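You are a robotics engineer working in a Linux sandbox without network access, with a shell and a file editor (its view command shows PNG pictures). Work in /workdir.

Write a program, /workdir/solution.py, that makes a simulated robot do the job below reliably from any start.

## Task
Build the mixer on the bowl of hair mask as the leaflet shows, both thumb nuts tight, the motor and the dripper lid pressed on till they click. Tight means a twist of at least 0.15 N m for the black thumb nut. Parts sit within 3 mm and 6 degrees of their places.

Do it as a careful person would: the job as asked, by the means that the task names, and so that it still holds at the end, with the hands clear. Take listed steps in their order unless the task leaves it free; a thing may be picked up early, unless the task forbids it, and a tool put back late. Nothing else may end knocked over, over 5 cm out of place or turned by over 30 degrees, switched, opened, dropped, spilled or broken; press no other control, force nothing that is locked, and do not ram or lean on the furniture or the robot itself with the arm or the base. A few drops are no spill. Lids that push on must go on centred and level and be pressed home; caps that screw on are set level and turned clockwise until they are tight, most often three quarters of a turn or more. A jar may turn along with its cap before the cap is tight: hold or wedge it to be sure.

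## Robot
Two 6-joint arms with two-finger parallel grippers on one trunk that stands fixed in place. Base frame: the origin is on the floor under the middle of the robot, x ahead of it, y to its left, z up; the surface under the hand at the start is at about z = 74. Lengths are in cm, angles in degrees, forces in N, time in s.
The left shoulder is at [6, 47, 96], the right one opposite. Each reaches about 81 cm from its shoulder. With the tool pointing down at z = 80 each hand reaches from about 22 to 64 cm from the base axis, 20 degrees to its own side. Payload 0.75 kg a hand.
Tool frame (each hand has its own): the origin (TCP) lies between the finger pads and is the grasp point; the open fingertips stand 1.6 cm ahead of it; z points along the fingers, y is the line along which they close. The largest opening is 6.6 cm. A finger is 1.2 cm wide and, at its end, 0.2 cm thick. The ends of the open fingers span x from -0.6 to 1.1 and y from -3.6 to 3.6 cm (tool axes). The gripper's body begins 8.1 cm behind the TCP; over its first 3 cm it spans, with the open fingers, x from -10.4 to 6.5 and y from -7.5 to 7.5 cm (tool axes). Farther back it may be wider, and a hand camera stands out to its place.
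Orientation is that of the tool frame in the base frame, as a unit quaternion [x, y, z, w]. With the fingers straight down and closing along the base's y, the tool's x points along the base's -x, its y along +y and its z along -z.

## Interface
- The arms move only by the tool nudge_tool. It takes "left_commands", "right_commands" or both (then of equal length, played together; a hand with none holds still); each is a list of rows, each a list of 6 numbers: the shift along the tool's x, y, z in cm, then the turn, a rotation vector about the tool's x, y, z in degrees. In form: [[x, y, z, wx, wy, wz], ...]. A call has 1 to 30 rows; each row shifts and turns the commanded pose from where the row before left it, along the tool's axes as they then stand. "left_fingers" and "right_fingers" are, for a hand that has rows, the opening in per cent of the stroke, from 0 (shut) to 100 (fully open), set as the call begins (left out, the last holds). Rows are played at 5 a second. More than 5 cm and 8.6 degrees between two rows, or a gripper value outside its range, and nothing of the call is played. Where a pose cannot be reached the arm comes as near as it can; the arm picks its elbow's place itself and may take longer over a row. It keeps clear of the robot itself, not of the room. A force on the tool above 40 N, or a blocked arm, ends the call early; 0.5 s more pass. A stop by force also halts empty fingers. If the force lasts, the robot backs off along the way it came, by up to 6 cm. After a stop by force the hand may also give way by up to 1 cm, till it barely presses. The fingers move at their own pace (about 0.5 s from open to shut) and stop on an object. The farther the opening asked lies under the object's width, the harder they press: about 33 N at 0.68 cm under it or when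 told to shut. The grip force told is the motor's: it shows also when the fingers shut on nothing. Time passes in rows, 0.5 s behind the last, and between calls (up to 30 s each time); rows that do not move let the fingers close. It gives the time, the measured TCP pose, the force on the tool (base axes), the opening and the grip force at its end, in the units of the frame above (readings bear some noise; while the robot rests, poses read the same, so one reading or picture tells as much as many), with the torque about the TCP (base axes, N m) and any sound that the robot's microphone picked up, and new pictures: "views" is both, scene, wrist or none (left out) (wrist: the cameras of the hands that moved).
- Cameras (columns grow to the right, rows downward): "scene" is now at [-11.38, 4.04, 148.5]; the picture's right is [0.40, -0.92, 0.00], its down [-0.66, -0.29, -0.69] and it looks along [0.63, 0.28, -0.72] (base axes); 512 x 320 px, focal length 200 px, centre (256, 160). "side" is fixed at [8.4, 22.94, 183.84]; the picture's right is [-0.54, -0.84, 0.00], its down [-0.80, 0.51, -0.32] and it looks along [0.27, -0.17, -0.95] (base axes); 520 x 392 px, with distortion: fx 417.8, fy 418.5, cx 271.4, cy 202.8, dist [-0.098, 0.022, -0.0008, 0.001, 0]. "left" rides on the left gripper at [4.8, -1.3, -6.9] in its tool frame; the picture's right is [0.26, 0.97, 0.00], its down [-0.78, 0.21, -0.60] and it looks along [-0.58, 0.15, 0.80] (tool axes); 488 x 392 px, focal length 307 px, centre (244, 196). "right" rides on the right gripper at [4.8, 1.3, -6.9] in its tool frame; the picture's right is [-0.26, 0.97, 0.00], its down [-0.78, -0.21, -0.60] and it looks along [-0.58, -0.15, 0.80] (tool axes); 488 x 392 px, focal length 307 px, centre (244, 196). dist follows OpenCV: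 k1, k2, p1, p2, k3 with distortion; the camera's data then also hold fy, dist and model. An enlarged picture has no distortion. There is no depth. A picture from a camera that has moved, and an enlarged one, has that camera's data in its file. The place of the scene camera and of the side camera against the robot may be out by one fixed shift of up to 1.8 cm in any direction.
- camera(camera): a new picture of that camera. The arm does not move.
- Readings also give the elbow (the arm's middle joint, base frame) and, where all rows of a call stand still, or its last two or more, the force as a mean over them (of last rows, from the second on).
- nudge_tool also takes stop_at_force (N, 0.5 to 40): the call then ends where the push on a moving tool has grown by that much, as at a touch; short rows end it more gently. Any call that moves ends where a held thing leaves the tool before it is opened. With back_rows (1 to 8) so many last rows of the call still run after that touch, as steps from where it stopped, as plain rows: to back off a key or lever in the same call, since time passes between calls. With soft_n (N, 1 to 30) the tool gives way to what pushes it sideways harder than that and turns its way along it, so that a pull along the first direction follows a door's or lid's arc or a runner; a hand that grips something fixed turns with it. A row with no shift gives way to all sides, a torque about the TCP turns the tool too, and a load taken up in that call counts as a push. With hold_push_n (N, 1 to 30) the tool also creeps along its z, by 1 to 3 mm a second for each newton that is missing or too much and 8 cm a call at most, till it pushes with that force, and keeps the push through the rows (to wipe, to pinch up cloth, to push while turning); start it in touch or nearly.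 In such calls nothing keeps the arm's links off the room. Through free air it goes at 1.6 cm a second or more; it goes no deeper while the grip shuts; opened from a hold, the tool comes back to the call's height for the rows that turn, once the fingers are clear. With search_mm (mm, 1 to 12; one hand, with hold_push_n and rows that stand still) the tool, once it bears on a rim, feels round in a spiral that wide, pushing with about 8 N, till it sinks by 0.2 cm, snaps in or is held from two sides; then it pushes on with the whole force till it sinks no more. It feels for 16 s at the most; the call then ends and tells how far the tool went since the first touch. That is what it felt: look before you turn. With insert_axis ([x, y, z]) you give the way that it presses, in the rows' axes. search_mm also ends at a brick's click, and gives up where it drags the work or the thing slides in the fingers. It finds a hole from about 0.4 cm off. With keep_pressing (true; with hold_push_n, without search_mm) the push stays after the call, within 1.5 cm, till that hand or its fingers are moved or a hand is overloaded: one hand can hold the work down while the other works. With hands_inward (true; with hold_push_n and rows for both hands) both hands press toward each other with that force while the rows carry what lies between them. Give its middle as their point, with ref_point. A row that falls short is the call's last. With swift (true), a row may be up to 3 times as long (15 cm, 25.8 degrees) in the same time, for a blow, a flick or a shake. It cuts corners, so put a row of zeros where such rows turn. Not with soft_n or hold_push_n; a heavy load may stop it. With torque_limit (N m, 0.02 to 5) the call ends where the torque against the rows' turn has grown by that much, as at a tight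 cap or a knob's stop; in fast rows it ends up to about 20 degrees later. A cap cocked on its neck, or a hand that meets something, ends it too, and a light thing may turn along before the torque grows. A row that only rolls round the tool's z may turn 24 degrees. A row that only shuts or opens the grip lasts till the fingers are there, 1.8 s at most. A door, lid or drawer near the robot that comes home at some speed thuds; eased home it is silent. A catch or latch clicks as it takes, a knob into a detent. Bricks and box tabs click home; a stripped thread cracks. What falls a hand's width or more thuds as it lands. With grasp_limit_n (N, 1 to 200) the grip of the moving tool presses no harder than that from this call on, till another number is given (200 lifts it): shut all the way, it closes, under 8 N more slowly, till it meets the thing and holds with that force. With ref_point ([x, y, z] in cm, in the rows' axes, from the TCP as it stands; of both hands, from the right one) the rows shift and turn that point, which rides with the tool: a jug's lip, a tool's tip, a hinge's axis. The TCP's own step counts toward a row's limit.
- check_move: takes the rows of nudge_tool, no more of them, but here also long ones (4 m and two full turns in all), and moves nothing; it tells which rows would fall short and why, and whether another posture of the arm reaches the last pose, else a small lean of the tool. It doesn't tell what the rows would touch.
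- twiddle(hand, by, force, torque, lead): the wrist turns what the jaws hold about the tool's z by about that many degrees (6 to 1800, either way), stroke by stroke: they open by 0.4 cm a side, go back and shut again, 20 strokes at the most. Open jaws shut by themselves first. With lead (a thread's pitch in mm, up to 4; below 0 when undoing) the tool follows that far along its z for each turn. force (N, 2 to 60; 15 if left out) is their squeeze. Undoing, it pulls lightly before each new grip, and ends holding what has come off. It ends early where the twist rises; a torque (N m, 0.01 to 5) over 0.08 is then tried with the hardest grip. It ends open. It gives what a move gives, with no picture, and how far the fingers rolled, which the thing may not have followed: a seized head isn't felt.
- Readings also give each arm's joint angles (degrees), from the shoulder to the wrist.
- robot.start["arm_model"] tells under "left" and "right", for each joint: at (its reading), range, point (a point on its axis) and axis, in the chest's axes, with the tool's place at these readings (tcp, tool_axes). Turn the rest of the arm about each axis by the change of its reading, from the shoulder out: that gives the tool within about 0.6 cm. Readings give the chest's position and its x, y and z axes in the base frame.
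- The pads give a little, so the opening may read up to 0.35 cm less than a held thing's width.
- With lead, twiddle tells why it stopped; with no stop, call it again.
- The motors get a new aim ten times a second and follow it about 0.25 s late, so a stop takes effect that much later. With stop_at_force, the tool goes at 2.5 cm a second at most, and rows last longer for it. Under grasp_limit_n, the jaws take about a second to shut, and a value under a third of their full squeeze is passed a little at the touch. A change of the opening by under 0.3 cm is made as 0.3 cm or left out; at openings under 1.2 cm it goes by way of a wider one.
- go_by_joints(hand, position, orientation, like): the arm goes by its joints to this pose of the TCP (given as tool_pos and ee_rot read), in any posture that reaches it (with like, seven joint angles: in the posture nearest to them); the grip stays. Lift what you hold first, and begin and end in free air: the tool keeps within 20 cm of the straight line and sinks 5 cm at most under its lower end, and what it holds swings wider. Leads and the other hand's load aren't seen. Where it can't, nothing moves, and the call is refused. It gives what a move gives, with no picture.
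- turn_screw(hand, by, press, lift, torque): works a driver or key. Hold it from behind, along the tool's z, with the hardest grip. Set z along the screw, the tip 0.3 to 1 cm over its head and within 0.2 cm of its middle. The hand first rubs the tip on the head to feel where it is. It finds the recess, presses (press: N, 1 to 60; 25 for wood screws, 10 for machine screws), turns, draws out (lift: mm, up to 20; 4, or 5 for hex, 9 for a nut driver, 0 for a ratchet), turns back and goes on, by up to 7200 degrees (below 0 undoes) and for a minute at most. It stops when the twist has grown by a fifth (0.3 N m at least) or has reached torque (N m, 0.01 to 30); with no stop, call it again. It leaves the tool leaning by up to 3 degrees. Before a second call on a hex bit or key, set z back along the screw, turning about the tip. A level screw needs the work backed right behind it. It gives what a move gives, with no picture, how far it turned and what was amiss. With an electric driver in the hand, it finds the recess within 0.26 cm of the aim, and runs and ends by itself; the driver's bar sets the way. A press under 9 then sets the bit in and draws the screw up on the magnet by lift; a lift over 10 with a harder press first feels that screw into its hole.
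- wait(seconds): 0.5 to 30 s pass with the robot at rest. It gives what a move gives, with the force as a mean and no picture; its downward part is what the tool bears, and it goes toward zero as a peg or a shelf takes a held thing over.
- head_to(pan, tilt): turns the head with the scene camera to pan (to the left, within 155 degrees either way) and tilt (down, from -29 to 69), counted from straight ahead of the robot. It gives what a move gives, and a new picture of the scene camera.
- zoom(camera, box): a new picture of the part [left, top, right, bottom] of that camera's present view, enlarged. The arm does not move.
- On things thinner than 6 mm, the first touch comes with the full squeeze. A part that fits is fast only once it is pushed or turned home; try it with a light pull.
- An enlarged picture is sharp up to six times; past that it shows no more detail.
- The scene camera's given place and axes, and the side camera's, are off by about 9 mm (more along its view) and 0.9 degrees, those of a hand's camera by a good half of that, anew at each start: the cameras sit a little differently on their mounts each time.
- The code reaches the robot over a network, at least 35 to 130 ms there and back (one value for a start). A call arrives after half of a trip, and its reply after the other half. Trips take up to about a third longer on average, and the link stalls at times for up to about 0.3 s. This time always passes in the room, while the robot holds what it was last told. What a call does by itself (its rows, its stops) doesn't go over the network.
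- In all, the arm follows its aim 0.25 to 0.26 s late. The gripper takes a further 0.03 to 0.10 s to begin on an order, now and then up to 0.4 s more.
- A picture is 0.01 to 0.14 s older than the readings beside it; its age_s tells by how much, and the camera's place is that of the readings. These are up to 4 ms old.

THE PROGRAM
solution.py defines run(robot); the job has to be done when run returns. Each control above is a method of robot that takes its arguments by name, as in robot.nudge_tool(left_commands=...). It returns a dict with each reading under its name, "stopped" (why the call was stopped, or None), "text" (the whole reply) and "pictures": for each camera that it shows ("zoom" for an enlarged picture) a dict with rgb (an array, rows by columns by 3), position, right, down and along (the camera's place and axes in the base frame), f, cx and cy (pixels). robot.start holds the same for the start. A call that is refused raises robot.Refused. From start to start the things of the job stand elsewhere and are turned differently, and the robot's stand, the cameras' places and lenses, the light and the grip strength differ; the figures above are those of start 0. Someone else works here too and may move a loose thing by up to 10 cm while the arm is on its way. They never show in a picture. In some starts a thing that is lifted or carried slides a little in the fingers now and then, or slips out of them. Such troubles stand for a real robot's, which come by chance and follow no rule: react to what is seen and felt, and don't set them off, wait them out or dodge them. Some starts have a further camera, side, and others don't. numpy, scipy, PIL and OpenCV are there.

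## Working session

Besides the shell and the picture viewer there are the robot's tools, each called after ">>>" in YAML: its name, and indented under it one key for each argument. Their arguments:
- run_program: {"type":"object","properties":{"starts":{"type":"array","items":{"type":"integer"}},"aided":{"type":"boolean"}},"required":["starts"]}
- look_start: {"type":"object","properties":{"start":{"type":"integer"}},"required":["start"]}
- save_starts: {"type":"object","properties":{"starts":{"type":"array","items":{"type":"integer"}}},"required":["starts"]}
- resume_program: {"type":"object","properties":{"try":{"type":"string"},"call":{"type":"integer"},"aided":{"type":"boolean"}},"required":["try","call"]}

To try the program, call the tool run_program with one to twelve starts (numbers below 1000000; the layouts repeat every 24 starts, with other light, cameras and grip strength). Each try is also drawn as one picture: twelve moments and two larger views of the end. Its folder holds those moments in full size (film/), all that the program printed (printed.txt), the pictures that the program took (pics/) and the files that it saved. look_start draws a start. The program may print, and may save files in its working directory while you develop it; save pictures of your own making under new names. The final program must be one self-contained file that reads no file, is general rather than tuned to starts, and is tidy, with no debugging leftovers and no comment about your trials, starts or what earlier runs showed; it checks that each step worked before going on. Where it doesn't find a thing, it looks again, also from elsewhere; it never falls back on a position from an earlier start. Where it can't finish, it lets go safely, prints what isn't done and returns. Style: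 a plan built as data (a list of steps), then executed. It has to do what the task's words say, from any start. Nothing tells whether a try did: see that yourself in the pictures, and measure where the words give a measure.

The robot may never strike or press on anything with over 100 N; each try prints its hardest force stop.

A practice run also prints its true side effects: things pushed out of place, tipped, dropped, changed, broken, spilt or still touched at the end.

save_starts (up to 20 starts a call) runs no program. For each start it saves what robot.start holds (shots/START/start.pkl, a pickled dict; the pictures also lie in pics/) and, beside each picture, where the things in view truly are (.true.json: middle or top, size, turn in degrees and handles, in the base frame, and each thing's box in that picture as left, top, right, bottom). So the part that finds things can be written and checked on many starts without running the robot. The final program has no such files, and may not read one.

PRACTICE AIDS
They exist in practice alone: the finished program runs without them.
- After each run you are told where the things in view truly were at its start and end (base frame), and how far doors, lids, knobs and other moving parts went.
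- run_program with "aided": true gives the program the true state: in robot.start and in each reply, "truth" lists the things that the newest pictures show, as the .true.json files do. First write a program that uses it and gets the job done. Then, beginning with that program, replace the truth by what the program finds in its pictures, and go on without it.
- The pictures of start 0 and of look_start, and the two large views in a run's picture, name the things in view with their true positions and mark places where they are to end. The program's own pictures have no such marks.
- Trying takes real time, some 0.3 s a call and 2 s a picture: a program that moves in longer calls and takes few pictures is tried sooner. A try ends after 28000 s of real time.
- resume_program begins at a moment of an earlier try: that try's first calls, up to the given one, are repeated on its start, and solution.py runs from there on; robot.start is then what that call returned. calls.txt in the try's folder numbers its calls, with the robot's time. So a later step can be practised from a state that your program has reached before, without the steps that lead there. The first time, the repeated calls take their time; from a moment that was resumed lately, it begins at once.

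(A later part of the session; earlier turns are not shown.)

```bash
cd /workdir && cat src/c_parts.py src/d_view.py
```

```text
# ---------------------------------------------------------------- the parts and the hand


@dataclass(eq=False)
class Kind:
    """A sort of part. Its z axis points up once it is fitted."""

    name: str
    shape: Shape
    bands: tuple = ()        # (radius, low, high) of the round stretches that the fingers may take
    handle: tuple = (0, 0)   # where the axis of those stretches lies
    period: float = 0.0      # the turn after which it looks the same; 0 for a plain turned part
    keyed: bool = False      # it has to be fitted at a given turn
    stands: bool = True      # it may be set down upright on the way
    heft: float = 0.0        # how much it matters to hold it near its middle
    least: float = 0.33      # the share of its edges that must be found in a picture
    finest: float = 70.0     # pixels to the centimetre, beyond which its facets show
    rests: tuple = (0,)      # the tilts at which it may lie
    face: tuple = ()         # the gap of the fingertips and the height at which they press it home
    lift: float = 3.0        # how far it has to go straight up when it is taken


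def toothed(count, root, tip, height, colour):
    tooth = [(root, -0.12, 0), (tip, -0.051, 0), (tip, 0.051, 0), (root, 0.12, 0)]
    outline = np.vstack([carry(turn(2, 360 * k / count), tooth)[:, :2] for k in range(count)])
    return Lathe([(0.3, 0, 0), (tip, 0, 0), (tip, height, 0), (0.3, height, 0)], colour, outline=0), Trace(outline, height)


def post(x, y, foot, wide, shoulder, slim, top, colour, chamfer=0.1):
    return Lathe([(0, foot, 0), (wide, foot, 0.5), (wide, shoulder, 0.5), (slim, shoulder, 0.5), (slim, top - chamfer, 0.4),
                  (slim - chamfer, top, 1), (0, top, 0)], colour, shift(x, y))


SHAFTS = ((2.2, 0.0), (-2.2, 0.0))
STUDS = ((5.5, 0.4), (-5.5, 0.4))
DRIVE = (1.2, 3.72)
SPOUT = (0.0, -5.5)
WIRE = ((0.63, 0, 0.44), (1.93, 0, 0.82), (1.93, 0, 4.55), (0.3, 0, 5.98))

BOWL = Kind("bowl", Shape(
    Lathe([(0, 0, 0), (6.3, 0, 0.5), (7.8, 8.0, 1), (7.8, 8.6, 1), (7.8, 8.8, 0.2), (7.4, 8.8, 0.2), (6.4, 1.5, 0), (0, 1.5, 0)],
          "glass", outline=0),
    Lathe([(0, 1.5, 0), (6.4, 1.5, 0), (6.54, 2.13, 1), (0, 2.13, 0)], "mask", outline=0),
    *[Lathe([(0, 2.13, 0), (0.3, 2.13, 1), (0.3, 3.52, 2), (0.14, 3.72, 3), (0, 3.72, 0)], "steel", shift(x, y), 2) for x, y in SHAFTS]),
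    period=180, keyed=True)
BEATER = Kind("beater", Shape(
    Lathe([(0, 0, 0), (0.63, 0, 1), (0.63, 2.55, 0.5), (0.3, 3.03, 0.3), (0.3, 10.27, 1), (0.17, 10.4, 2), (0, 10.4, 0)], "steel"),
    *[rod(carry(turn(2, a), p), carry(turn(2, a), q), 0.095, "steel", 0.5) for a in (0, 90, 180, 270) for p, q in zip(WIRE, WIRE[1:])]),
    bands=((0.3, 6.4, 10.3),), period=90, stands=False, heft=0.05, rests=(0, 90, 101))
LID = Kind("lid", Shape(
    Lathe([(0, -1.27, 0), (7.3, -1.27, 0), (7.3, -0.45, 0), (8, -0.45, 0.5), (8, 0, 1), (0, 0, 0)], "cream"),
    *[Bore(x, y, 0, [(0.88, 0, 2), (0.79, 0.1, 2)]) for x, y in SHAFTS], Bore(*SPOUT, 0, [(0.82, 0, 2), (0.73, 0.1, 2)]),
    *[post(x, y, 0, 0.6, 2.83, 0.3, 4.13, "cream") for x, y in STUDS], post(*DRIVE, 0, 0.8, 0.9, 0.4, 3.24, "cream")),
    bands=((0.4, 0.9, 3.14),), handle=DRIVE, period=360, keyed=True)
BUSH = Kind("bush", Shape(
    Lathe([(0.323, 0, 0.5), (0.637, 0, 0.5), (0.757, 0.12, 0.5), (0.757, 0.49, 0.5), (1.1, 0.49, 1), (1.1, 1.4, 1), (0.323, 1.4, 1)], "grey")),
    bands=((1.1, 0.49, 1.4),), rests=(0, 49, 90, 180))
ORANGE = Kind("orange gear", Shape(
    *toothed(28, 2.02, 2.33, 0.7, "orange"), Lathe([(0.323, 0.7, 0), (0.9, 0.7, 1), (0.9, 1.6, 2), (0.323, 1.6, 2)], "orange", outline=2)),
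    bands=((0.9, 0.7, 1.6), (2.15, 0, 0.7)), period=360 / 28, rests=(0, 24, 148, 180))
BLUE = Kind("blue gear", Shape(
    *toothed(20, 1.42, 1.73, 0.7, "blue"), Lathe([(0.423, 0.7, 0), (0.8, 0.7, 0.5), (0.8, 2.6, 1), (0.423, 2.6, 1)], "blue")),
    bands=((0.8, 0.7, 2.6), (1.55, 0, 0.7)), period=360 / 20, rests=(0, 26, 112, 180))
COVER = Kind("cover", Shape(
    prism([(s * x, y) for s in (1, -1) for x, y in ((4.61, -3.0), (6.62, -1.21), (6.62, 2.39), (2.8, 6.42))], 0, 3.26, "green"),
    Lathe([(2.25, 3.26, 0.5), (2.585, 3.26, 0.5), (2.585, 4.8, 1), (2.25, 4.8, 1)], "green", shift(*DRIVE)),
    circle(*DRIVE, 3.26, 0.96), *[circle(x, y, 3.26, 0.36, 2) for x, y in STUDS]),
    bands=((2.585, 3.26, 4.8),), handle=DRIVE, period=360, keyed=True)
NUT = Kind("thumb nut", Shape(
    Lathe([(0.328, 0.1, 0.5), (0.44, 0, 0.5), (0.717, 0, 1), (0.717, 0.706, 0.5), (0.98, 0.706, 0.3), (1.08, 0.81, 0.7), (1.08, 2.0, 1),
           (0.328, 2.0, 1)], "black")),
    bands=((1.09, 0.81, 2.0), (0.717, 0, 0.7)), finest=50, rests=(0, 90, 180))
MOTOR = Kind("motor", Shape(
    Lathe([(0, 0.8, 0), (1.09, 0.8, 0), (1.09, 0, 0.7), (2.045, 0, 0.5), (2.2, 0.155, 0.7), (2.2, 6.21, 0), (0, 6.21, 0)], "cream"),
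    Lathe([(0, 6.21, 0), (2.2, 6.21, 1), (2.2, 7.4, 1), (0, 7.4, 0)], "green"),
    Lathe([(0, 7.4, 0), (2.2, 7.4, 0), (2.2, 8.78, 0.3), (1.774, 9.4, 0.5), (0, 9.4, 0)], "cream"),
    Lathe([(0, 9.4, 0), (1.084, 9.4, 1), (1.084, 9.7, 0.7), (0, 9.8, 0)], "green")),
    bands=((2.2, 0.2, 8.75),), heft=0.25, rests=(0, 90, 180), face=(3.2, 9.4))
DRIPPER = Kind("dripper", Shape(
    Lathe([(0.29, 0, 1), (0.545, 0, 0.5), (0.693, 0.15, 0.5), (0.693, 1.2, 0.7), (1.09, 1.2, 1), (1.9, 3.0, 0.5), (1.9, 6.2, 1),
           (1.6, 6.2, 1), (1.6, 3.1, 0), (0.29, 1.3, 0)], "yellow")),
    bands=((1.9, 3.0, 6.2), (0.693, 0.15, 1.2)), stands=False, heft=0.05, rests=(0, 66, 90, 180))
CAP = Kind("dripper lid", Shape(
    Lathe([(0.282, 0, 0.3), (1.45, 0, 0.3), (1.55, 0.5, 0), (2.0, 0.5, 1), (2.0, 1.5, 1), (0.485, 1.5, 1.5), (0.282, 1.3, 1.5)], "white")),
    bands=((2.0, 0.5, 1.5),), rests=(0, 24, 180), face=(2.2, 1.5))
PIN = Kind("drip pin", Shape(
    Lathe([(0, 0, 0), (0.15, 0, 0.5), (0.25, 0.1, 0.5), (0.25, 5.52, 0), (0, 5.52, 0)], "steel"),
    Lathe([(0, 5.52, 0), (0.75, 5.52, 1), (0.75, 7.04, 0.7), (0.6, 7.2, 0.7), (0, 7.2, 0)], "red")),
    bands=((0.75, 5.52, 7.05), (0.25, 0.5, 5.5)), stands=False, rests=(0, 86), lift=6.5)
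PLANK = box((-13.5, 13.5), (-15.5, 15.5), (0, 0.8), "wood")
PEG_BOARD = Kind("board with pegs", Shape(PLANK, *[rod((x, -11, 0.8), (x, -11, 2.8), 0.28, "wood", 6) for x in (2, 9.5)]), period=360, keyed=True)
HOLDER_BOARD = Kind("board with holders", Shape(
    PLANK, box((-10.6, -7.4), (9.4, 12.6), (0.8, 2.2), "wood", 3), box((4.9, 7.1), (9.9, 12.1), (0.8, 6.6), "wood", 3)), period=360, keyed=True)
LEAFLET = Kind("leaflet", Shape(*[Block([(x, y, z) for y in (-21, 21) for x, z in ((0, 0), (13.5, 26.5), (back, 0))], "white", weight)
                                  for back, weight in ((0.3, 1), (13.5, 0))]), period=90, keyed=True)
BOARDS = (HOLDER_BOARD, PEG_BOARD)
PIN_IN_HOLDER = shift(6, 11, 1.1)
STEADY = (*BOARDS, LEAFLET, BOWL)   # these stand flat on the table
STOCK = (*BOARDS, LEAFLET, BOWL, LID, COVER, MOTOR, DRIPPER, ORANGE, ORANGE, BLUE, PIN, CAP, NUT, NUT, BUSH, BUSH, BEATER, BEATER)

TIP = 1.64
PAD = np.array([0.3, 0.0, 0.7])
STROKE = 6.6
FINGER = ((TIP, -0.155, 0.837, 0.0, 0.156), (-3.0, -1.83, 1.75, 0.47, 2.21), (-4.4, -2.3, 2.1, 0.6, 3.1), (-8.1, -2.0, 2.6, 0.6, 3.4))
PALM = (((-2.3, 2.7), (-7.5, 7.5), (-10.6, -8.1)), ((2.7, 6.5), (-2.6, 2.6), (-9.6, -6.5)),
        ((-10.4, -2.3), (-2.4, 2.4), (-14.5, -9.0)), ((-3.2, 3.2), (-3.6, 3.6), (-22.0, -10.6)))


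def finger_blocks(gap, sections, grown=0.0):
    return [Block([(x, side * (gap / 2 + y), z + grown) for z, x0, x1, y0, y1 in sections
                   for x in (x0 - grown, x1 + grown) for y in (y0, y1 + grown)], "black") for side in (1, -1)]


@cache
def hand_shape(gap):
    """The hand with its fingers at a gap, a little larger than life."""
    return Shape(*finger_blocks(gap, FINGER[:2], 0.04), *finger_blocks(gap, FINGER[1:], 0.1), *[box(*sides, "black") for sides in PALM])


@cache
def fingertips(gap):
    """The front parts of the fingers, with only the edges that are really there."""
    blocks = finger_blocks(gap, FINGER[:2])
    for block in blocks:
        real = block.ends[:, :, 2].max(1) > 0
        block.ends, block.faces = block.ends[real], block.faces[real]
    return Shape(*blocks)


def fill(low, high, radius):
    """Middles of a row of balls that just fills a stretch."""
    inner = max(high - low - 2 * radius, 0)
    return (low + high) / 2 + np.linspace(-inner / 2, inner / 2, int(np.ceil(inner / (1.5 * radius))) + 1)


@cache
def hand_balls(gap):
    """Rows of x, y, z and radius that fill the hand."""
    balls, z = [], TIP - 0.1
    while z > -8:
        x0, x1, y0, y1 = (np.interp(-z, [-row[0] for row in FINGER], [row[k] for row in FINGER]) for k in range(1, 5))
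        radius = (y1 - y0) / 2
        balls += [(x, side * (gap / 2 + y0 + radius), z, radius) for x in fill(x0, x1, radius) for side in (1, -1)]
        z -= 1.6 * radius
    for sides in PALM:
        radius = min(high - low for low, high in sides) / 2
        balls += [(*middle, 1.1 * radius) for middle in product(*[fill(low, high, radius) for low, high in sides])]
    return np.array(balls)


# ---------------------------------------------------------------- pictures and edge fitting

# the ranges of red against green, blue against green and brightness, as logarithms and against the white table
TINTS = {"wood": ((0.17, 0.27), (-0.55, -0.32), (-0.45, 0.2)), "steel": ((0.01, 0.17), (-0.3, -0.02), (-0.55, -0.18)),
         "blue": ((-0.7, -0.2), (0.3, 0.8), (-2.5, -0.6)), "mask": ((0.03, 0.09), (-0.45, -0.3), (-0.1, 0.25)),
         "grey": ((-0.05, 0.02), (0.02, 0.11), (-0.75, -0.38)), "green": ((-0.4, -0.17), (-0.3, -0.1), (-1.0, -0.1)),
         "red": ((0.7, 1.4), (-0.45, 0.05), (-0.7, 0.15)), "white": ((-0.03, 0.0), (0.0, 0.05), (0.05, 0.4)),
         "yellow": ((0.15, 0.4), (-2.2, -0.8), (-1.0, 0.2)), "cream": ((0.01, 0.06), (-0.16, -0.07), (-0.1, 0.4)),
         "orange": ((0.45, 0.9), (-1.3, -0.3), (-0.8, 0.3)), "black": ((-0.05, 0.08), (-0.12, 0.1), (-4.0, -0.8))}
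TINT_SLACK = (0.04, 0.06, 0.14)
SCATTER = 1.3 * (np.arange(140)[:, None] * (0.7549, 0.5698) % 1) - 0.15


def gather(maps, layers, places, weights, span):
    """The weighted sum of the maps' values at the places, for every shift of up to span."""
    votes = np.zeros((2 * span + 1, 2 * span + 1), np.float32)
    for layer, (x, y), weight in zip(layers, np.round(places).astype(int) - span, np.float32(weights)):
        patch = maps[layer, max(y, 0):y + 2 * span + 1, max(x, 0):x + 2 * span + 1]
        votes[max(-y, 0):, max(-x, 0):][:patch.shape[0], :patch.shape[1]] += weight * patch
    return votes


class View:
    """One picture, the frame of its camera and the bodies that may stand in its way."""

    def __init__(self, picture, frame):
        self.rgb = np.asarray(picture["rgb"])
        self.f, self.centre = float(picture["f"]), np.array([picture["cx"], picture["cy"]], float) - 0.5
        self.size = np.array(self.rgb.shape[1::-1])
        self.frame, self.screens = frame, []
        self.forget()

    @property
    def eye(self):
        return self.frame[:3, 3]

    def forget(self):
        self.tensors, self.maps = {}, {}

    def project(self, points):
        local = (np.asarray(points, float) - self.eye) @ self.frame[:3, :3]
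        return local[..., :2] / np.maximum(local[..., 2:], 0.1) * self.f + self.centre

    def rays(self, pixels):
        flat = (np.atleast_2d(pixels) - self.centre) / self.f
        return unit(np.c_[flat, np.ones(len(flat))]) @ self.frame[:3, :3].T

    def on_level(self, pixel, z):
        ray = self.rays(pixel)[0]
        return self.eye + ray * (z - self.eye[2]) / min(ray[2], -0.05)

    def holds(self, pixels, margin=3):
        return ((pixels > margin) & (pixels < self.size - 1 - margin)).all(-1)

    def scale(self, point):
        """Pixels to the centimetre at a point."""
        return self.f / max((point - self.eye) @ self.frame[:3, 2], 1.0)

    def tensor(self, blur):
        """Products of the colour gradients, in units of the picture's grain."""
        if blur not in self.tensors:
            image = cv2.GaussianBlur(np.sqrt(self.rgb.astype(np.float32) + 8), (0, 0), blur)
            grey = image.mean(2, keepdims=True)
            image = 1.6 * image - 0.6 * grey
            gx, gy = cv2.Sobel(image, cv2.CV_32F, 1, 0), cv2.Sobel(image, cv2.CV_32F, 0, 1)
            tensor = np.dstack([cv2.transform(p, np.ones((1, 3))) for p in (gx * gx, gx * gy, gy * gy)])
            grain = max(float(np.percentile((tensor[::3, ::3, 0] + tensor[::3, ::3, 2]), 40)), 0.02 / blur ** 2)
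            self.tensors[blur] = tensor / grain
        return self.tensors[blur]

    def outline(self, shape, frame, count=400):
        """The shape's edges that the camera sees: points, pixels, normals in the picture, weights."""
        spacing = max(shape.radius * 16 / count, 2.0 / self.scale(carry(frame, shape.centre)))
        points, along, weights = shape.edges(carry(inverse(frame), self.eye), spacing)
        points, along = carry(frame, points), along @ frame[:3, :3].T
        pixels = self.project(points)
        keep = self.holds(pixels)
        points, along, weights, pixels = points[keep], along[keep], weights[keep], pixels[keep]
        if len(points):
            tangent = self.project(points + 0.01 * along) - pixels
            weights = weights * np.minimum(np.linalg.norm(tangent, axis=1) / (0.007 * self.scale(points.mean(0))), 1)
            normals = unit(tangent)[:, ::-1] * (1, -1)
            far = np.linalg.norm(points - self.eye, axis=1)
            aside = [self.rays(pixels + side * 0.012 * self.f / far[:, None] * normals) for side in (1, -1)]
            own = depth_along([(shape, frame)], self.eye, np.vstack(aside)).reshape(2, -1).max(0)
            keep = (own > far - 0.06) & (depth_along(self.screens, self.eye, self.rays(pixels)) > far - 0.1)
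            return points[keep], pixels[keep], normals[keep], weights[keep]
        return points, pixels, pixels, weights

    def ridges(self, pixels, normals, reach, blur):
        """Edge strength (0 to 1) and place of the edges met along each normal."""
        offsets = np.arange(-np.ceil(reach / blur) - 1, np.ceil(reach / blur) + 2) * blur
        spots = (pixels[:, None] + offsets[:, None] * normals[:, None]).astype(np.float32)
        xx, xy, yy = np.moveaxis(cv2.remap(self.tensor(blur), spots, None, cv2.INTER_LINEAR), 2, 0)
        nx, ny = normals[:, :1], normals[:, 1:]
        across = np.maximum(xx * nx * nx + 2 * xy * nx * ny + yy * ny * ny, 0)
        slope = np.sqrt(across)
        before, here, after = slope[:, :-2], slope[:, 1:-1], slope[:, 2:]
        strength = (across / (across + 30) * (across / (xx + yy + 1e-6)) ** 6)[:, 1:-1]
        fine = np.clip(0.5 * (before - after) / np.minimum(before - 2 * here + after, -1e-6), -0.5, 0.5)
        return np.where((here > before) & (here >= after), strength, 0), offsets[1:-1] + fine * blur

    def edge_maps(self, stride):
        """For each of eight directions, how near each place of a coarse grid is to an edge of that direction."""
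        if stride not in self.maps:
            xx, xy, yy = np.moveaxis(self.tensor(1.0 if stride < 3 else 2.0), 2, 0)
            maps = []
            for angle in np.radians(np.arange(8) * 22.5):
                c, s = np.float32([np.cos(angle), np.sin(angle)])
                across = np.maximum(xx * (c * c) + xy * (2 * c * s) + yy * (s * s), 0)
                share = np.square(across / (xx + yy + 1e-6))
                strength = cv2.GaussianBlur(across / (across + 60) * share * share, (0, 0), 0.6 * stride)
                maps.append(strength[::stride, ::stride])
            maps = np.array(maps)
            self.maps[stride] = maps - 0.5 * maps.mean(0)
        return self.maps[stride]

    def edge_votes(self, shape, frame, span, stride):
        """For each shift on the coarse grid, how well the shape's edges fit the picture: those along it and those across."""
        _, pixels, normals, weights = self.outline(shape, frame, 110)
        bins = np.round(np.degrees(np.arctan2(normals[:, 1], normals[:, 0])) / 22.5).astype(int) % 8
        along = np.abs(normals @ np.linalg.eigh((normals.T * weights) @ normals)[1][:, 1]) > 0.8
        return np.array([gather(self.edge_maps(stride), bins[some], pixels[some] / stride, weights[some] / (weights[some].sum() + 2), span)
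                         for some in (along, ~along)])

    def slide(self, shape, frame, radius, stride):
        """Slides the shape's outline over the picture, by up to radius pixels. Gives the best match and its frame."""
        span = int(radius / stride) + 1
        votes = self.edge_votes(shape, frame, span, stride).mean(0)
        centre = carry(frame, shape.centre)
        ray = self.rays(self.project(centre) + stride * (np.array(cheapest(-votes))[::-1] - span))[0]
        return float(votes.max()), nudged(frame, np.r_[0, 0, 0, turn_between(centre - self.eye, ray)], self.eye) if votes.any() else frame

    def tint_maps(self, stride):
        """For each of the tints, how well each place of a coarse grid matches it. The table and the boards tell the light."""
        if ("tints", stride) not in self.maps:
            image = cv2.blur(self.rgb, (stride + 1, stride + 1))[::stride, ::stride]
            red, green, blue = np.moveaxis(np.log(image.astype(np.float32) + 6), 2, 0)
            skip = red.shape[1] // 60
            rays = self.rays(stride * skip * np.argwhere(np.isfinite(red[::skip, ::skip]))[:, ::-1])
            far = (TABLE_Z - self.eye[2]) / np.minimum(rays[:, 2], -0.05)
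            benched = (np.abs(self.eye + far[:, None] * rays - (50, 15, 0))[:, :2] < (28, 65)).all(1)
            hues = np.c_[(red - green)[::skip, ::skip].ravel(), (blue - green)[::skip, ::skip].ravel()][benched]
            casts = np.array(list(product(np.arange(-0.1, 0.22, 0.01), np.arange(-0.28, 0.1, 0.01))), np.float32)
            tree = cKDTree(np.vstack([hues, hues - (0.205, -0.39), casts.mean(0)]))
            cast = casts[tree.query_ball_point(casts, 0.03, return_length=True).argmax()]
            shrink = min(1.3 * np.median(far) / self.f, 0.5)
            rough = cv2.medianBlur(cv2.resize(self.rgb[..., 0], None, fx=shrink, fy=shrink, interpolation=cv2.INTER_AREA), 25)
            light = np.log(cv2.resize(rough, red.shape[::-1]).astype(np.float32) + 6)
            tint = red - green - cast[0], blue - green - cast[1], red - light
            self.maps["tints", stride] = np.array([
                np.exp(-0.5 * sum(((t - np.clip(t, *span)) / slack) ** 2 for t, span, slack in zip(tint, spans, TINT_SLACK)))
                for spans in TINTS.values()])
        return self.maps["tints", stride]

    def tint_votes(self, shape, frame, span, stride):
        """How well the shape's colours fit the picture, and end where it ends, for each shift on the coarse grid."""
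        corners = self.project(carry(frame, shape.hull))
        pixels = corners.min(0) + np.ptp(corners, axis=0) * SCATTER
        pixels = pixels[self.holds(pixels)]
        if not len(pixels):
            return np.zeros((2 * span + 1, 2 * span + 1), np.float32)
        rays = self.rays(pixels)
        depths = shape.hit(carry(inverse(frame), self.eye), rays @ frame[:3, :3])
        open_view = depth_along(self.screens, self.eye, rays) > np.minimum(depths.min(0), length(carry(frame, shape.centre) - self.eye))
        on = np.isfinite(depths.min(0))
        tints = np.array([list(TINTS).index(solid.colour) for solid in shape.opaque])[depths.argmin(0)]
        tints[~on] = np.bincount(tints[on], minlength=1).argmax()
        weights = open_view * np.where(on, 1 / (1 + (on & open_view).sum()), -0.5 / (1 + (~on).sum()))
        return gather(self.tint_maps(stride), tints, pixels / stride, weights, span)

    def slopes(self, points, pixels, normals, pivot):
        """Pixels that each edge point moves along its normal for a shift (cm) and turn (degrees)."""
        depth = (points - self.eye) @ self.frame[:3, 2]
        local = np.c_[normals, -(normals * (pixels - self.centre)).sum(1) / self.f] * (self.f / depth)[:, None]
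        push = local @ self.frame[:3, :3].T
        return np.c_[push, np.radians(cross(points - pivot, push))]


@dataclass
class Fit:
    frame: np.ndarray
    score: float = 0.0
    seen: float = 0.0
    worst: float = 0.0   # the score of the edges of the direction that fits least
    spread: np.ndarray = field(default_factory=lambda: np.eye(6) * 100)


def firmness(position, angle, axes=np.eye(3)):
    """Information matrix of a guess that is good to so many cm and degrees along the given axes."""
    both = np.kron(np.eye(2), axes)
    return both @ np.diag(1 / np.r_[np.broadcast_to(position, 3), np.broadcast_to(angle, 3)] ** 2) @ both.T


def fit_edges(views, shape, frame, firm, reaches=(8, 4, 2), guess=None, pivot=None, count=400):
    """Moves the shape until its edges lie on the pictures' edges, held to the guess by firm."""
    guess = frame if guess is None else guess
    local = shape.centre if pivot is None else pivot
    for reach in reaches:
        centre, rows = carry(frame, local), []
        for view in views:
            points, pixels, normals, weights = view.outline(shape, frame, count)
            if len(points):
                rows.append((view.slopes(points, pixels, normals, centre), weights, normals,
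                             *view.ridges(pixels, normals, reach, 2.0 if reach > 9 else 1.0)))
        if not rows:
            return Fit(frame)
        slopes, weights, normals, strength, place = (np.concatenate(column) for column in zip(*rows))
        step, away = np.zeros(6), difference(frame, guess, local)
        share = weights * min(1.0, 80 / weights.sum())
        for width in np.geomspace(0.6 * reach, max(0.25 * reach, 0.6), 5):
            pull = strength * np.exp(-0.5 * ((place - (slopes @ step)[:, None]) / width) ** 2)
            total = pull.sum(1)
            trust = share * total / (total + 0.15) / max(0.5 * width, 0.5) ** 2
            information = slopes.T @ (slopes * trust[:, None]) + firm
            aim = (pull * place).sum(1) / (total + 1e-9)
            step = np.linalg.solve(information, slopes.T @ (trust * aim) - firm @ away)
        frame = nudged(frame, step, centre)
    match = (strength * np.exp(-0.5 * ((place - (slopes @ step)[:, None]) / 0.9) ** 2)).max(1)
    facing = weights * (ring(1.0, 12)[:6] @ normals.T) ** 4
    worst = (facing @ match / (facing.sum(1) + 2)).min()
    return Fit(frame, float(match @ weights / weights.sum()), float(weights.sum()), float(worst), np.linalg.inv(information))
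```

```bash
cd /workdir && cat src/e_belief.py src/f_arm.py
```

```text
# ---------------------------------------------------------------- what is known, and how well


def doubt(position, angle, axes=np.eye(3)):
    """Covariance of a frame that is good to so many cm and degrees along the given axes."""
    both = np.kron(np.eye(2), axes)
    return both @ np.diag(np.r_[np.broadcast_to(position, 3), np.broadcast_to(angle, 3)] ** 2.0) @ both.T


class Belief:
    """One Kalman filter over the arms' errors, the cameras' mounts and the places of all things."""

    SIZE = 6 * (len(STOCK) + 7)

    def __init__(self):
        self.nodes, self.cov = [], np.zeros((self.SIZE, self.SIZE))

    def enrol(self, node):
        self.nodes.append(node)
        return slice(6 * len(self.nodes) - 6, 6 * len(self.nodes))

    def reset(self, node, spread):
        self.cov[node.slot] = self.cov[:, node.slot] = 0
        self.cov[node.slot, node.slot] = spread

    @contextmanager
    def trial(self):
        """Whatever is taken in within this block is forgotten afterwards. The robot must rest meanwhile."""
        cov, states = self.cov.copy(), [dict(vars(node)) for node in self.nodes]
        yield
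        self.cov = cov
        for node, state in zip(self.nodes, states):
            vars(node).update(state)

    def absorb(self, slopes, before, step, after):
        """Takes in that slopes @ state, known to within before, turned out to be step to within after."""
        gain = self.cov @ slopes.T @ np.linalg.inv(before)
        for node, change in zip(self.nodes, (gain @ step).reshape(-1, 6)):
            node.correct(change)
        self.cov -= gain @ (before - after) @ gain.T
        self.cov = (self.cov + self.cov.T) / 2


class Node:
    """An uncertain frame that rides on its parent, or stands in the room."""

    def __init__(self, belief, parent, local, spread):
        self.belief, self.slot = belief, belief.enrol(self)
        self.attach(parent, local, spread)

    def attach(self, parent, local, spread):
        self.parent, self.local = parent, local
        self.belief.reset(self, spread)

    @property
    def frame(self):
        return self.local if self.parent is None else self.parent.frame @ self.local

    def loosen(self, position, angle):
        """Allows for an unseen movement; the figures are along the room's axes."""
        self.belief.cov[self.slot, self.slot] += doubt(position, angle, self.frame[:3, :3].T)

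    def correct(self, change):
        self.local = self.local @ make_frame(rotation_of(change[3:]), change[:3])

    def own_motion(self, pivot):
        frame = self.frame
        axes = frame[:3, :3]
        return np.block([[axes, np.radians(cross(axes.T, pivot - frame[:3, 3])).T], [np.zeros((3, 3)), axes]])

    def motion(self, pivot):
        """How the body point at pivot shifts and turns with each figure of the belief."""
        slopes = np.zeros((6, Belief.SIZE)) if self.parent is None else self.parent.motion(pivot)
        slopes[:, self.slot] = self.own_motion(pivot)
        return slopes


class Thing(Node):
    """A part, a board or the leaflet. While it is missing, it stays an obstacle where it was last seen."""

    def __init__(self, belief, kind):
        super().__init__(belief, None, shift(), doubt(1.0, 1.0))
        self.kind, self.missing, self.false_places = kind, True, []
        self.seat, self.clicked, self.tries = None, False, 0

    def put(self, frame, camera, position, angle):
        """Sets it where a camera saw it on a known level, so that it shares that camera's error."""
        self.attach(None, frame, np.zeros((6, 6)))
        ray, slopes, cov = self.centre - camera.frame[:3, 3], camera.motion(self.centre), self.belief.cov
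        slopes[:3] -= np.outer(ray / ray[2], slopes[2])
        slopes[3:5] = 0
        slopes = np.linalg.solve(self.own_motion(self.centre), slopes)
        shared = slopes @ cov
        cov[self.slot], cov[:, self.slot], cov[self.slot, self.slot] = shared, shared.T, shared @ slopes.T
        self.loosen(position, angle)
        self.missing = False

    def stir(self, position, angle):
        """Allows for the ways in which it may have moved: along what carries it, or between the pads."""
        if isinstance(self.parent, Arm):
            back = inverse(self.local)
            lever = np.block([[np.eye(3), np.radians(cross(np.eye(3), -carry(back, PAD))).T], [np.zeros((3, 3)), np.eye(3)]])
            spread = doubt(position * np.array([1, 0.4, 1]), angle * np.array([0.6, 1, 0.6]), back[:3, :3])
            self.belief.cov[self.slot, self.slot] += lever @ spread @ lever.T
        elif self.parent is None:
            self.loosen(position * np.array([1, 1, 0.15]), angle * np.array([0.05, 0.05, 1]))
        else:
            play = 1.0 if self.kind is LID else 0.3
            self.loosen(min(position, 0.3) * np.array([play, play, 0.2]), min(angle, 4.0) * np.array([0.1, 0.1, 0.5]))
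            self.parent.stir(*(position, angle) if self.parent.parent or position > 0.5 else (0.1 * position, 0.03 * angle))

    @property
    def root(self):
        return self.parent.root if isinstance(self.parent, Thing) else self

    @property
    def body(self):
        return self.kind.shape, self.frame

    @property
    def screen(self):
        """The body as it hides others; a board must not hide the foot of what stands on it."""
        return self.kind.shape, shift(z=-0.6 * (self.kind in BOARDS)) @ self.frame

    @property
    def centre(self):
        return carry(self.frame, self.kind.shape.centre)


# ---------------------------------------------------------------- an arm

LOWEST = np.array([-100.0, -60.0, 20.0, -168.0, 12.0, -168.0])
HIGHEST = np.array([150.0, 68.0, 150.0, 168.0, 123.0, 168.0])
FRICTION = np.array([0.17, 0.58, 0.35, 0.15, 0.22, 0.18])   # degrees by which each joint trails its aim
STIFFNESS = np.array([43.0, 265.0, 227.0, 10.4, 37.0, 10.4])   # N m to the radian
FLANGE = shift(20) @ turn(1, 90)
UPPER_ARM = np.hypot(6, 30)
REACH = 58.0   # from the shoulder to the wrist, with the elbow not quite straight
STILL = [0.0] * 6


def linkage(mirror, joints):
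    """Frames of the six joints and of the tool, for one posture or a stack of them."""
    q = np.moveaxis(joints, -1, 0)
    waist = shift(6, -47 * mirror, 96) @ turn(2, mirror * q[0])
    shoulder = waist @ turn(1, q[1])
    elbow = shoulder @ shift(6, 0, 30) @ turn(1, q[2] - 90)
    forearm = elbow @ shift(30) @ turn(0, mirror * q[3])
    wrist = forearm @ turn(1, q[4])
    roll = wrist @ turn(0, mirror * q[5])
    return waist, shoulder, elbow, forearm, wrist, roll, roll @ FLANGE


def postures(mirror, tools):
    """Joint angles that give the tool frames. Where a frame is too far, the elbow comes out straight."""
    x, y, z = np.moveaxis(tools[..., :3, 3] - 20 * tools[..., :3, 2] - (6, -47 * mirror, 96), -1, 0)
    heading, span = np.degrees(np.arctan2(y, x)), np.sqrt(x * x + y * y + z * z)
    lift = np.degrees(np.arccos(np.clip((UPPER_ARM ** 2 + span ** 2 - 900) / (2 * UPPER_ARM * span), -1, 1)))
    fold = np.degrees(np.arccos(np.clip((UPPER_ARM ** 2 + 900 - span ** 2) / (60 * UPPER_ARM), -1, 1)))
    kink = np.degrees(np.arctan2(6, 30))
    shoulder, elbow = np.degrees(np.arctan2(np.hypot(x, y), z)) - lift - kink, 180 - fold + kink
    rest = turn(1, 90 - shoulder - elbow) @ turn(2, -heading) @ tools @ turn(1, -90)
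    forearm, roll = np.arctan2(rest[..., 1, 0], -rest[..., 2, 0]), np.arctan2(rest[..., 0, 1], rest[..., 0, 2])
    wrist = np.arccos(np.clip(rest[..., 0, 0], -1, 1))
    return np.stack([mirror * heading, shoulder, elbow, *np.degrees([mirror * forearm, wrist, mirror * roll])], -1)


def strain(joints):
    """How awkward each posture is; infinite beyond the joints' ranges or with the wrist at the trunk."""
    waist, shoulder, elbow = np.radians(np.moveaxis(joints[..., :3], -1, 0))
    wrist_x = 6 + np.cos(waist) * (6 * np.cos(shoulder) + 30 * np.sin(shoulder) + 30 * np.sin(shoulder + elbow))
    room = np.minimum(joints - LOWEST, HIGHEST - joints) / (20, 10, 25, 25, 22, 25)
    room = np.concatenate([room, (wrist_x[..., None] - 22.5) / 5], -1)
    cost = 2 * (np.maximum(1 - room, 0) ** 2).sum(-1) + (joints[..., 3] / 120) ** 2 + (joints[..., 5] / 400) ** 2
    return np.where(room.min(-1) > 0, cost, np.inf)


def camera_frame(picture):
    u, _, v = np.linalg.svd(np.array([picture["right"], picture["down"], picture["along"]], float).T)
    return make_frame(u @ v, picture["position"])


class Arm(Node):
    """An arm as the node of its true tool frame: its six unknowns are the errors of its joints' readings."""

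    def __init__(self, robot, belief, side):
        self.robot, self.side, self.mirror = robot, side, 1 if side == "right" else -1
        self.belief, self.slot, self.errors = belief, belief.enrol(self), np.zeros(6)
        belief.reset(self, np.diag([1.0, 1.2, 1.2, 2.5, 2.0, 3.0]) ** 2)
        self.foot = shift(6, -47 * self.mirror, 96)
        self.parent = Node(belief, None, self.foot, doubt(0.2, 0.2))
        self.note(robot.start)
        self.aim, self.droop, self.load = self.joints.copy(), np.array([0.05, -0.35, -0.1, 0.0, 0.0, 0.1]), None
        self.adrift, self.heard, self.mate = True, "", None
        self.lens = inverse(linkage(self.mirror, self.joints)[-1]) @ camera_frame(robot.start["pictures"][side])
        self.camera = Node(belief, self, self.lens, doubt(0.4, 0.45))

    # where it is

    def note(self, reply):
        tool = make_frame(Rotation.from_quat(reply[self.side + "_ee_rot"]).as_matrix(), reply[self.side + "_tool_pos"])
        self.joints, self.gap = postures(self.mirror, tool), float(reply[self.side + "_finger_gap"])
        self.reply = reply

    def note_picture(self, picture):
        self.joints = postures(self.mirror, camera_frame(picture) @ inverse(self.lens))

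    def correct(self, change):
        self.errors = self.errors + change

    def links(self, joints):
        stand = self.parent.local @ inverse(self.foot)
        return [stand @ frame for frame in linkage(self.mirror, joints + self.errors)]

    def tool_at(self, joints):
        return self.links(joints)[-1]

    def solve(self, tools):
        return postures(self.mirror, self.foot @ inverse(self.parent.local) @ tools) - self.errors

    @property
    def frame(self):
        return self.tool_at(self.joints)

    @property
    def body(self):
        return hand_shape(round(self.gap, 1)), self.frame

    def own_motion(self, pivot):
        links = np.array(self.links(self.joints)[:6])
        axes = links[np.arange(6), :3, [2, 1, 1, 0, 1, 0]] * np.where([1, 0, 0, 1, 0, 1], self.mirror, 1)[:, None]
        return np.vstack([np.radians(cross(axes, pivot - links[:, :3, 3])).T, axes.T])

    def limb_balls(self, joints):
        """Balls along the upper arm and the forearm."""
        _, shoulder, elbow, wrist = (frame[..., None, :3, 3] for frame in self.links(joints)[:4])
        share = np.linspace(0, 1, 7)[:, None]
        middles = np.concatenate([shoulder + share * (elbow - shoulder), elbow + share * (wrist - elbow)], -2)
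        return np.concatenate([middles, np.full(middles.shape[:-1] + (1,), 4.5)], -1)

    def raised(self, joints, height):
        """The posture with the tool so much higher, drawn in as far as the reach asks."""
        tool = shift(z=height) @ self.tool_at(joints)
        wrist = carry(tool, (0, 0, -20)) - self.foot[:3, 3]
        spare = np.sqrt(max(REACH ** 2 - wrist[2] ** 2, 1)) / length(wrist[:2])
        return self.solve(shift(*wrist[:2] * min(spare - 1, 0)) @ tool) if height else joints

    # how it moves

    def call(self, control, **arguments):
        reply = getattr(self.robot, control)(**arguments)
        self.heard += "".join(line for line in reply["text"].splitlines() if line.startswith("heard"))
        self.note(reply)
        self.mate.note(reply)
        return reply

    def rows(self, aims, pace):
        """Rows that lead the commanded pose through the aims, joint by joint in step."""
        corners = np.vstack([self.aim, aims])
        fine = np.vstack([np.linspace(a, b, 20, endpoint=False) for a, b in zip(corners, corners[1:])] + [corners[-1]])
        tools = linkage(self.mirror, fine)[-1]
        steps = inverse(tools[:-1]) @ tools[1:]
        effort = np.maximum.reduce([np.linalg.norm(steps[:, :3, 3], axis=1) / 3.5, np.linalg.norm(vector_of(steps[:, :3, :3]), axis=1) / 6.5,
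                                    np.abs(np.diff(fine, axis=0)).max(1) / 12]) / pace
        done = np.r_[0, np.cumsum(effort + 1e-9)]
        share = np.linspace(0, 1, int(np.ceil(1.25 * done[-1])) + 1)[1:]
        marks = (share - 0.25 * np.sin(2 * np.pi * share) / (2 * np.pi)) * done[-1]
        stops = np.array([np.interp(marks, done, column) for column in fine.T]).T
        tools = linkage(self.mirror, np.vstack([self.aim, stops]))[-1]
        steps = inverse(tools[:-1]) @ tools[1:]
        return np.c_[steps[:, :3, 3], vector_of(steps[:, :3, :3])].tolist()

    def play(self, rows, gap=None, **options):
        """Sends rows. Returns why they were cut short, if they were."""
        if gap is not None:
            options[self.side + "_fingers"] = float(np.clip(100 * gap / STROKE, 0, 100))
        for first in range(0, len(rows), 30):
            self.call("nudge_tool", **{self.side + "_commands": rows[first:first + 30]}, **options)
            if self.reply["stopped"]:
                return self.reply["stopped"]
        return None

    def send(self, aims, pace=1.0, rest=0, **options):
        stopped = self.play(self.rows(aims, pace) + [STILL] * rest, **options)
        self.aim = self.joints if stopped else np.array(aims[-1])
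        self.adrift = self.adrift or bool(stopped)
        return stopped

    def follow(self, path, pace=1.0, rest=1, free=True, **options):
        """Goes through postures, with each joint's aim set ahead by its friction. In free air it learns the droop."""
        start = at = self.joints
        aims, way = [self.aim], np.zeros(6)
        for joints in path:
            moving = np.abs(joints - at) > 0.04
            way = np.where(moving, np.sign(joints - at), way)
            if len(aims) == 1:
                aims.append(np.where(moving, at + self.droop + 0.8 * way * FRICTION, self.aim))
            aims.append(np.where(moving, joints + self.droop + way * FRICTION, aims[-1]))
            at = np.where(moving, joints, at)
        stopped = self.send(aims[1:], pace, rest, **options)
        if not stopped and np.abs(at - self.joints).max() > 8:
            self.adrift, stopped = True, "fell short"
        if free and not stopped:
            miss = np.clip(at - self.joints, -0.6, 0.6)
            self.droop += np.where(np.abs(self.joints - start) > 0.1, 0.5, 0.25) * np.abs(way) * miss
        return stopped

    def line(self, goal, step=1.0):
        """Postures along the straight way from where the tool is to a goal frame."""
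        start = self.frame
        way = difference(goal, start)
        count = int(max(length(way[:3]) / step, length(way[3:]) / 5)) + 1
        return self.solve(np.array([nudged(start, way * k / count) for k in range(1, count + 1)]))

    def glide(self, goal, pace=0.5, **options):
        return self.follow(self.line(goal), pace, **options)

    def settle(self, goal, point=(0, 0, 0), within=0.05, tries=3):
        """Corrects the pose until a point of the tool is over its place. Returns how far off it stays."""
        for _ in range(tries):
            miss = difference(goal, self.frame, point)
            if length(miss[:2]) < within and abs(miss[2]) < 3 * within and length(miss[3:]) < 16 * within:
                break
            self.glide(goal)
        return length(difference(goal, self.frame, point)[:3])

    def press(self, goal, way, force, point=(0, 0, 0), **options):
        """Aims at a goal, and so far beyond it that a blocked tool pushes along way with the force (N)."""
        joints = self.solve(goal)
        direction = np.sign(self.solve(shift(*way) @ goal) - joints)
        torque = np.degrees(self.own_motion(carry(self.frame, point))[:3].T) @ way * force / 100
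        ahead = np.where(np.abs(self.solve(shift(*way) @ goal) - joints) > 0.1, direction * FRICTION, 0)
        return self.send([joints + self.droop + ahead + np.degrees(torque / STIFFNESS)], 0.25, 1, **options)

    def roll(self, degrees, step=24.0, rest=0, **options):
        """Turns the hand about its own axis, clockwise for positive degrees."""
        count = int(np.ceil(abs(degrees) / step))
        stopped = self.play([STILL] * ("gap" in options) + [[0, 0, 0, 0, 0, degrees / count]] * count + [STILL] * rest, **options)
        self.aim = self.joints if stopped else self.aim + np.r_[0, 0, 0, 0, 0, self.mirror * degrees]
        self.adrift = self.adrift or bool(stopped)
        return stopped

    @property
    def rolled(self):
        return self.mirror * self.joints[5]

    def relax(self):
        return self.send([self.joints + self.droop], 0.5)

    def anchor(self):
        """After a stop the commanded pose is not known exactly: sets it anew. For free air only."""
        if self.adrift:
            tool = linkage(self.mirror, self.joints)[-1]
            self.aim, self.adrift = self.joints, False
            with suppress(self.robot.Refused):
                self.call("go_by_joints", hand=self.side, position=tool[:3, 3].tolist(), like=np.insert(self.joints, 2, 0).tolist(),
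                          orientation=Rotation.from_matrix(tool[:3, :3]).as_quat().tolist())

    @property
    def push(self):
        """The upward force on the tool."""
        return self.reply[self.side + "_force"][2]

    @property
    def twist(self):
        """The torque against a clockwise turn of a hand that points down."""
        return self.reply[self.side + "_ft_torque"][2]

    def fingers(self, gap, **options):
        return self.play([STILL] * 3, gap, **options)
```

```bash
cd /workdir && cat src/g_grips.py src/h_spot.py
```

```text
# ---------------------------------------------------------------- ways to hold a part

SPINS = turn(2, np.arange(0, 360, 15))
LEEWAY = 0.5   # between each open finger and the part


def spread_balls(frames, balls):
    """The balls as each of the frames carries them."""
    middles = balls[:, :3] @ np.swapaxes(frames[..., :3, :3], -1, -2) + frames[..., None, :3, 3]
    return np.concatenate([middles, np.broadcast_to(balls[:, 3:], middles.shape[:-1] + (1,))], -1)


@cache
def filling_of(kind):
    """Balls that fill a part, for keeping it clear of things while it is carried."""
    shape, size = kind.shape, max(kind.shape.radius / 6, 0.5)
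    grid = np.array(list(product(*[fill(c - h, c + h, 0.7 * size) for c, h in zip(shape.centre, shape.half)])))
    inside = grid[shape.distance(grid) < 0.5 * size]
    return np.c_[inside, np.full(len(inside), 0.7 * size)]


def room_for(balls, bodies, limit=1.0):
    """For each set of balls, its least distance from the bodies, up to a limit."""
    flat = balls.reshape(-1, 4)
    gap = np.full(len(flat), limit)
    if len(flat):
        low, high = flat[:, :3].min(0) - 6, flat[:, :3].max(0) + 6
        for shape, frame in bodies:
            centre = carry(frame, shape.centre)
            if (centre + shape.radius > low).all() and (centre - shape.radius < high).all():
                local = carry(inverse(frame), flat[:, :3])
                near = (np.abs(local - shape.centre) - shape.half).max(1) < flat[:, 3] + limit
                if near.any():
                    gap[near] = np.minimum(gap[near], shape.distance(local[near]) - flat[near, 3])
    return gap.reshape(balls.shape[:-1]).min(-1)


def opening(width):
    return round(min(width + 2 * LEEWAY, STROKE), 1)


def bite(holds, handle, low, high):
    """How long a piece of a band lies between the pads."""
    x, _, z, _ = np.moveaxis(spread_balls(holds, np.array([(*handle, height, 0) for height in np.linspace(low, high, 60)])), -1, 0)
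    back = TIP - z
    return (high - low) * np.mean((back > 0.05) & (back < 1.8) & (x > -0.12 - 0.36 * back) & (x < 0.8 + 0.2 * back), -1)


@dataclass
class Grips:
    """All ways to hold a kind of part: holds[k, s] is the part's frame in the tool's, for grip k at spin s."""

    holds: np.ndarray
    width: np.ndarray
    cost: np.ndarray


def holds_on(kind, band, pitch, spin):
    """A few good holds on one band of a part at one pitch, each with the length that it grasps."""
    radius, low, high = band
    long = high - low > 2.5
    heights = np.linspace(low + 0.8, high - 0.8, 3) if long else np.linspace(low + 0.2, high - 0.2, 5)
    across = 0.0 if kind is NUT and pitch == 0 else 0.3
    holds = np.array([shift(across, 0, depth) @ turn(1, 180 + pitch) @ spin @ shift(-kind.handle[0], -kind.handle[1], -height)
                      for height in heights for depth in ((0.7,) if long or kind.keyed else (0.7, 0.9, 1.1, 1.3))])
    grasped, body = bite(holds, kind.handle, low, high), [(kind.shape, shift())]
    shut = spread_balls(inverse(holds), hand_balls(round(2 * radius + 0.4, 1)))
    wide = spread_balls(inverse(holds)[:, None] @ [shift(), shift(z=-1.5)], hand_balls(opening(2 * radius)))
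    good = (grasped > 0.42) & (room_for(shut, body) > 0.15) & (room_for(wide, body).min(1) > 0.15)
    holds, grasped = holds[good], grasped[good]
    if long or not good.any():
        return zip(holds, grasped)
    tips = (inverse(holds) @ (0.35, 0, TIP, 1))[:, 2]
    shallow = tips * np.cos(np.radians(pitch))
    best = [(grasped + 0.01 * shallow).argmax(), (np.minimum(grasped, 0.6) + 0.1 * shallow).argmax(), tips.argmax(), tips.argmin()]
    best = list(set(best[:1 if kind.keyed else 4 if 45 < abs(pitch) < 135 else 2] + [shallow.argmax()] * (not kind.keyed)))
    return zip(holds[best], grasped[best])


@cache
def grips_of(kind):
    found = []
    pitches, spins = (range(-60, 61, 15), SPINS) if kind.keyed else (range(-165, 181, 15), SPINS[:1])
    for band, pitch, spin in product(kind.bands, pitches, spins):
        for hold, grasped in holds_on(kind, band, pitch, spin):
            lever = carry(hold, kind.shape.centre) - PAD
            cost = 1.0 / grasped + kind.heft * length(lever) + 0.15 * abs(lever[0]) * kind.keyed
            found.append(([hold] if kind.keyed else hold @ SPINS, 2 * band[0], cost))
    return Grips(*map(np.array, zip(*found)))


def room_to_pass(grips, hold, width, stride):
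    """For each grip and every so many of its spins, how well a second hand clears the one that has the part."""
    tools = hold @ inverse(grips.holds[:, ::stride])
    room, hand = np.zeros(tools.shape[:2]), [(hand_shape(round(width + LEEWAY, 1)), shift())]
    for other in np.unique(grips.width):
        facing = (tools[..., 2, 2] < 0.05) & (grips.width == other)[:, None]
        room[facing] = room_for(spread_balls(tools[facing], hand_balls(round(other + LEEWAY, 1))), hand, 0.8)
    return room


def pinch_cost(room, least=0.1):
    return np.where(room > least, 0.3 / np.maximum(room, least), np.inf)


@cache
def passes_of(kind):
    """The cost of passing a part from each grip to each other grip."""
    grips = grips_of(kind)
    if kind.keyed:
        return np.full((len(grips.width),) * 2, np.inf)
    return np.array([pinch_cost(room_to_pass(grips, holds[0], width, 6).max(1), 0.2) for holds, width in zip(grips.holds, grips.width)])


# ---------------------------------------------------------------- making out parts in a picture


@dataclass
class Sighting:
    kind: Kind
    frame: np.ndarray
    score: float


@cache
def resting_frames(kind):
    """For each tilt at which a part may lie, its frames at all turns, with its middle over the origin."""
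    shape, found = kind.shape, []
    for tilt in kind.rests:
        upright = tilt % 180 == 0
        whole = kind.period if upright else 360
        count = max(int(whole / np.clip(55 / max(shape.half[:2 if upright else 3]), 5, 30)), 1)
        frame = turn(1, tilt) @ turn(2, 0 if upright else kind.period / 2)
        frame = shift(*-carry(frame, shape.centre)[:2], -carry(frame, shape.hull)[:, 2].min()) @ frame
        found.append(turn(2, (np.arange(count) / count - 0.5) * whole) @ frame)
    return found


def rating(edges, tints):
    return (edges + 0.15) * np.sqrt(np.clip(tints, 0, 0.6))


def hunches(view, kind, rests, place, radius):
    """Rough matches of a part that lies in one of some ways within a radius of a place on the bench."""
    shape, scale = kind.shape, view.scale(place)
    stride = 2 if shape.radius * scale < 70 else 4 if shape.radius * scale < 180 else 8
    span, frames = int(radius * scale / stride) + 1, shift(*place) @ rests
    if not view.holds(view.project(place), -stride * span / 2) or view.tint_votes(shape, frames[0], span, stride).max() < 0.16:
        return
    votes = np.array([rating(view.edge_votes(shape, frame, span, stride).min(0), view.tint_votes(shape, frame, span, stride)) for frame in frames])
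    for _ in range(3):
        k, row, column = cheapest(-votes)
        centre = carry(frames[k], shape.centre)
        moved = view.on_level(view.project(centre) + stride * (np.array([column, row]) - span), centre[2])
        yield Sighting(kind, shift(*moved - centre) @ frames[k], float(votes.max()))
        if kind in BOARDS:
            votes[np.abs(wrap(np.arange(len(votes)) - k, len(votes))) < 3] = 0
        else:
            apart = int(0.6 * shape.half[0] * scale / stride) + 2
            votes[:, max(row - apart, 0):row + apart, max(column - apart, 0):column + apart] = 0


def sharpened(view, kind, frame):
    """Fits a rough match closely, and rates it by its edges and its colours. Most parts stand upright."""
    shape = kind.shape
    size = shape.radius * view.scale(carry(frame, shape.centre))
    firm = firmness((1.0, 1.0, 1.0), (0.5, 0.5, 10) if kind in STEADY else 12)
    fit = fit_edges([view], shape, frame, firm, (26, 18, 12, 8, 4, 2) if size > 100 else (8, 6, 4, 2) if size > 40 else (4, 3, 2))
    edges = (fit.worst + fit.score * fit.seen / (fit.seen + 10)) / 2 + 0.06 * (tilt_of(fit.frame) < 35)
    tints = view.tint_votes(shape, fit.frame, 0, 2)[0, 0]
    seen = Sighting(kind, fit.frame, float(rating(edges, tints))); seen.x = (fit.score, fit.worst, fit.seen, tints)
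    return seen


def is_free(kind, frame, bodies):
    """Whether a part can be at a frame without lying within another part."""
    parts = [body for body in bodies if PLANK not in body[0].solids or kind in BOARDS]
    return np.mean(room_for(spread_balls(frame, filling_of(kind) * (1, 1, 1, 0))[:, None], parts) < 0.3) < 0.35


def sightings(view, kind, places, radius, guesses=(), count=6):
    """Frames at which the picture may show a part, near the places or at the guesses, the likeliest first."""
    screens, view.screens, frames = view.screens, [], list(guesses)
    level = TABLE_Z if kind in STEADY else BOARD_Z
    for rests in resting_frames(kind):
        chosen = []
        rough = [hunch for place in places for hunch in hunches(view, kind, rests, np.r_[place[:2], level], radius)]
        for hunch in sorted(rough, key=lambda hunch: -hunch.score):
            apart = [difference(hunch.frame, other, kind.shape.centre) * (1, 1, 1, 0, 0, 0.02 * kind.shape.radius * kind.keyed)
                     for other in chosen[:count]]
            if len(chosen) < count and all(length(way) > 0.3 * kind.shape.radius for way in apart) and is_free(kind, hunch.frame, screens):
                chosen.append(hunch.frame)
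        frames += chosen
    view.screens = screens
    found = [sharpened(view, kind, frame) for frame in frames]
    return sorted((seen for seen in found if is_free(kind, seen.frame, screens)), key=lambda seen: -seen.score)
```

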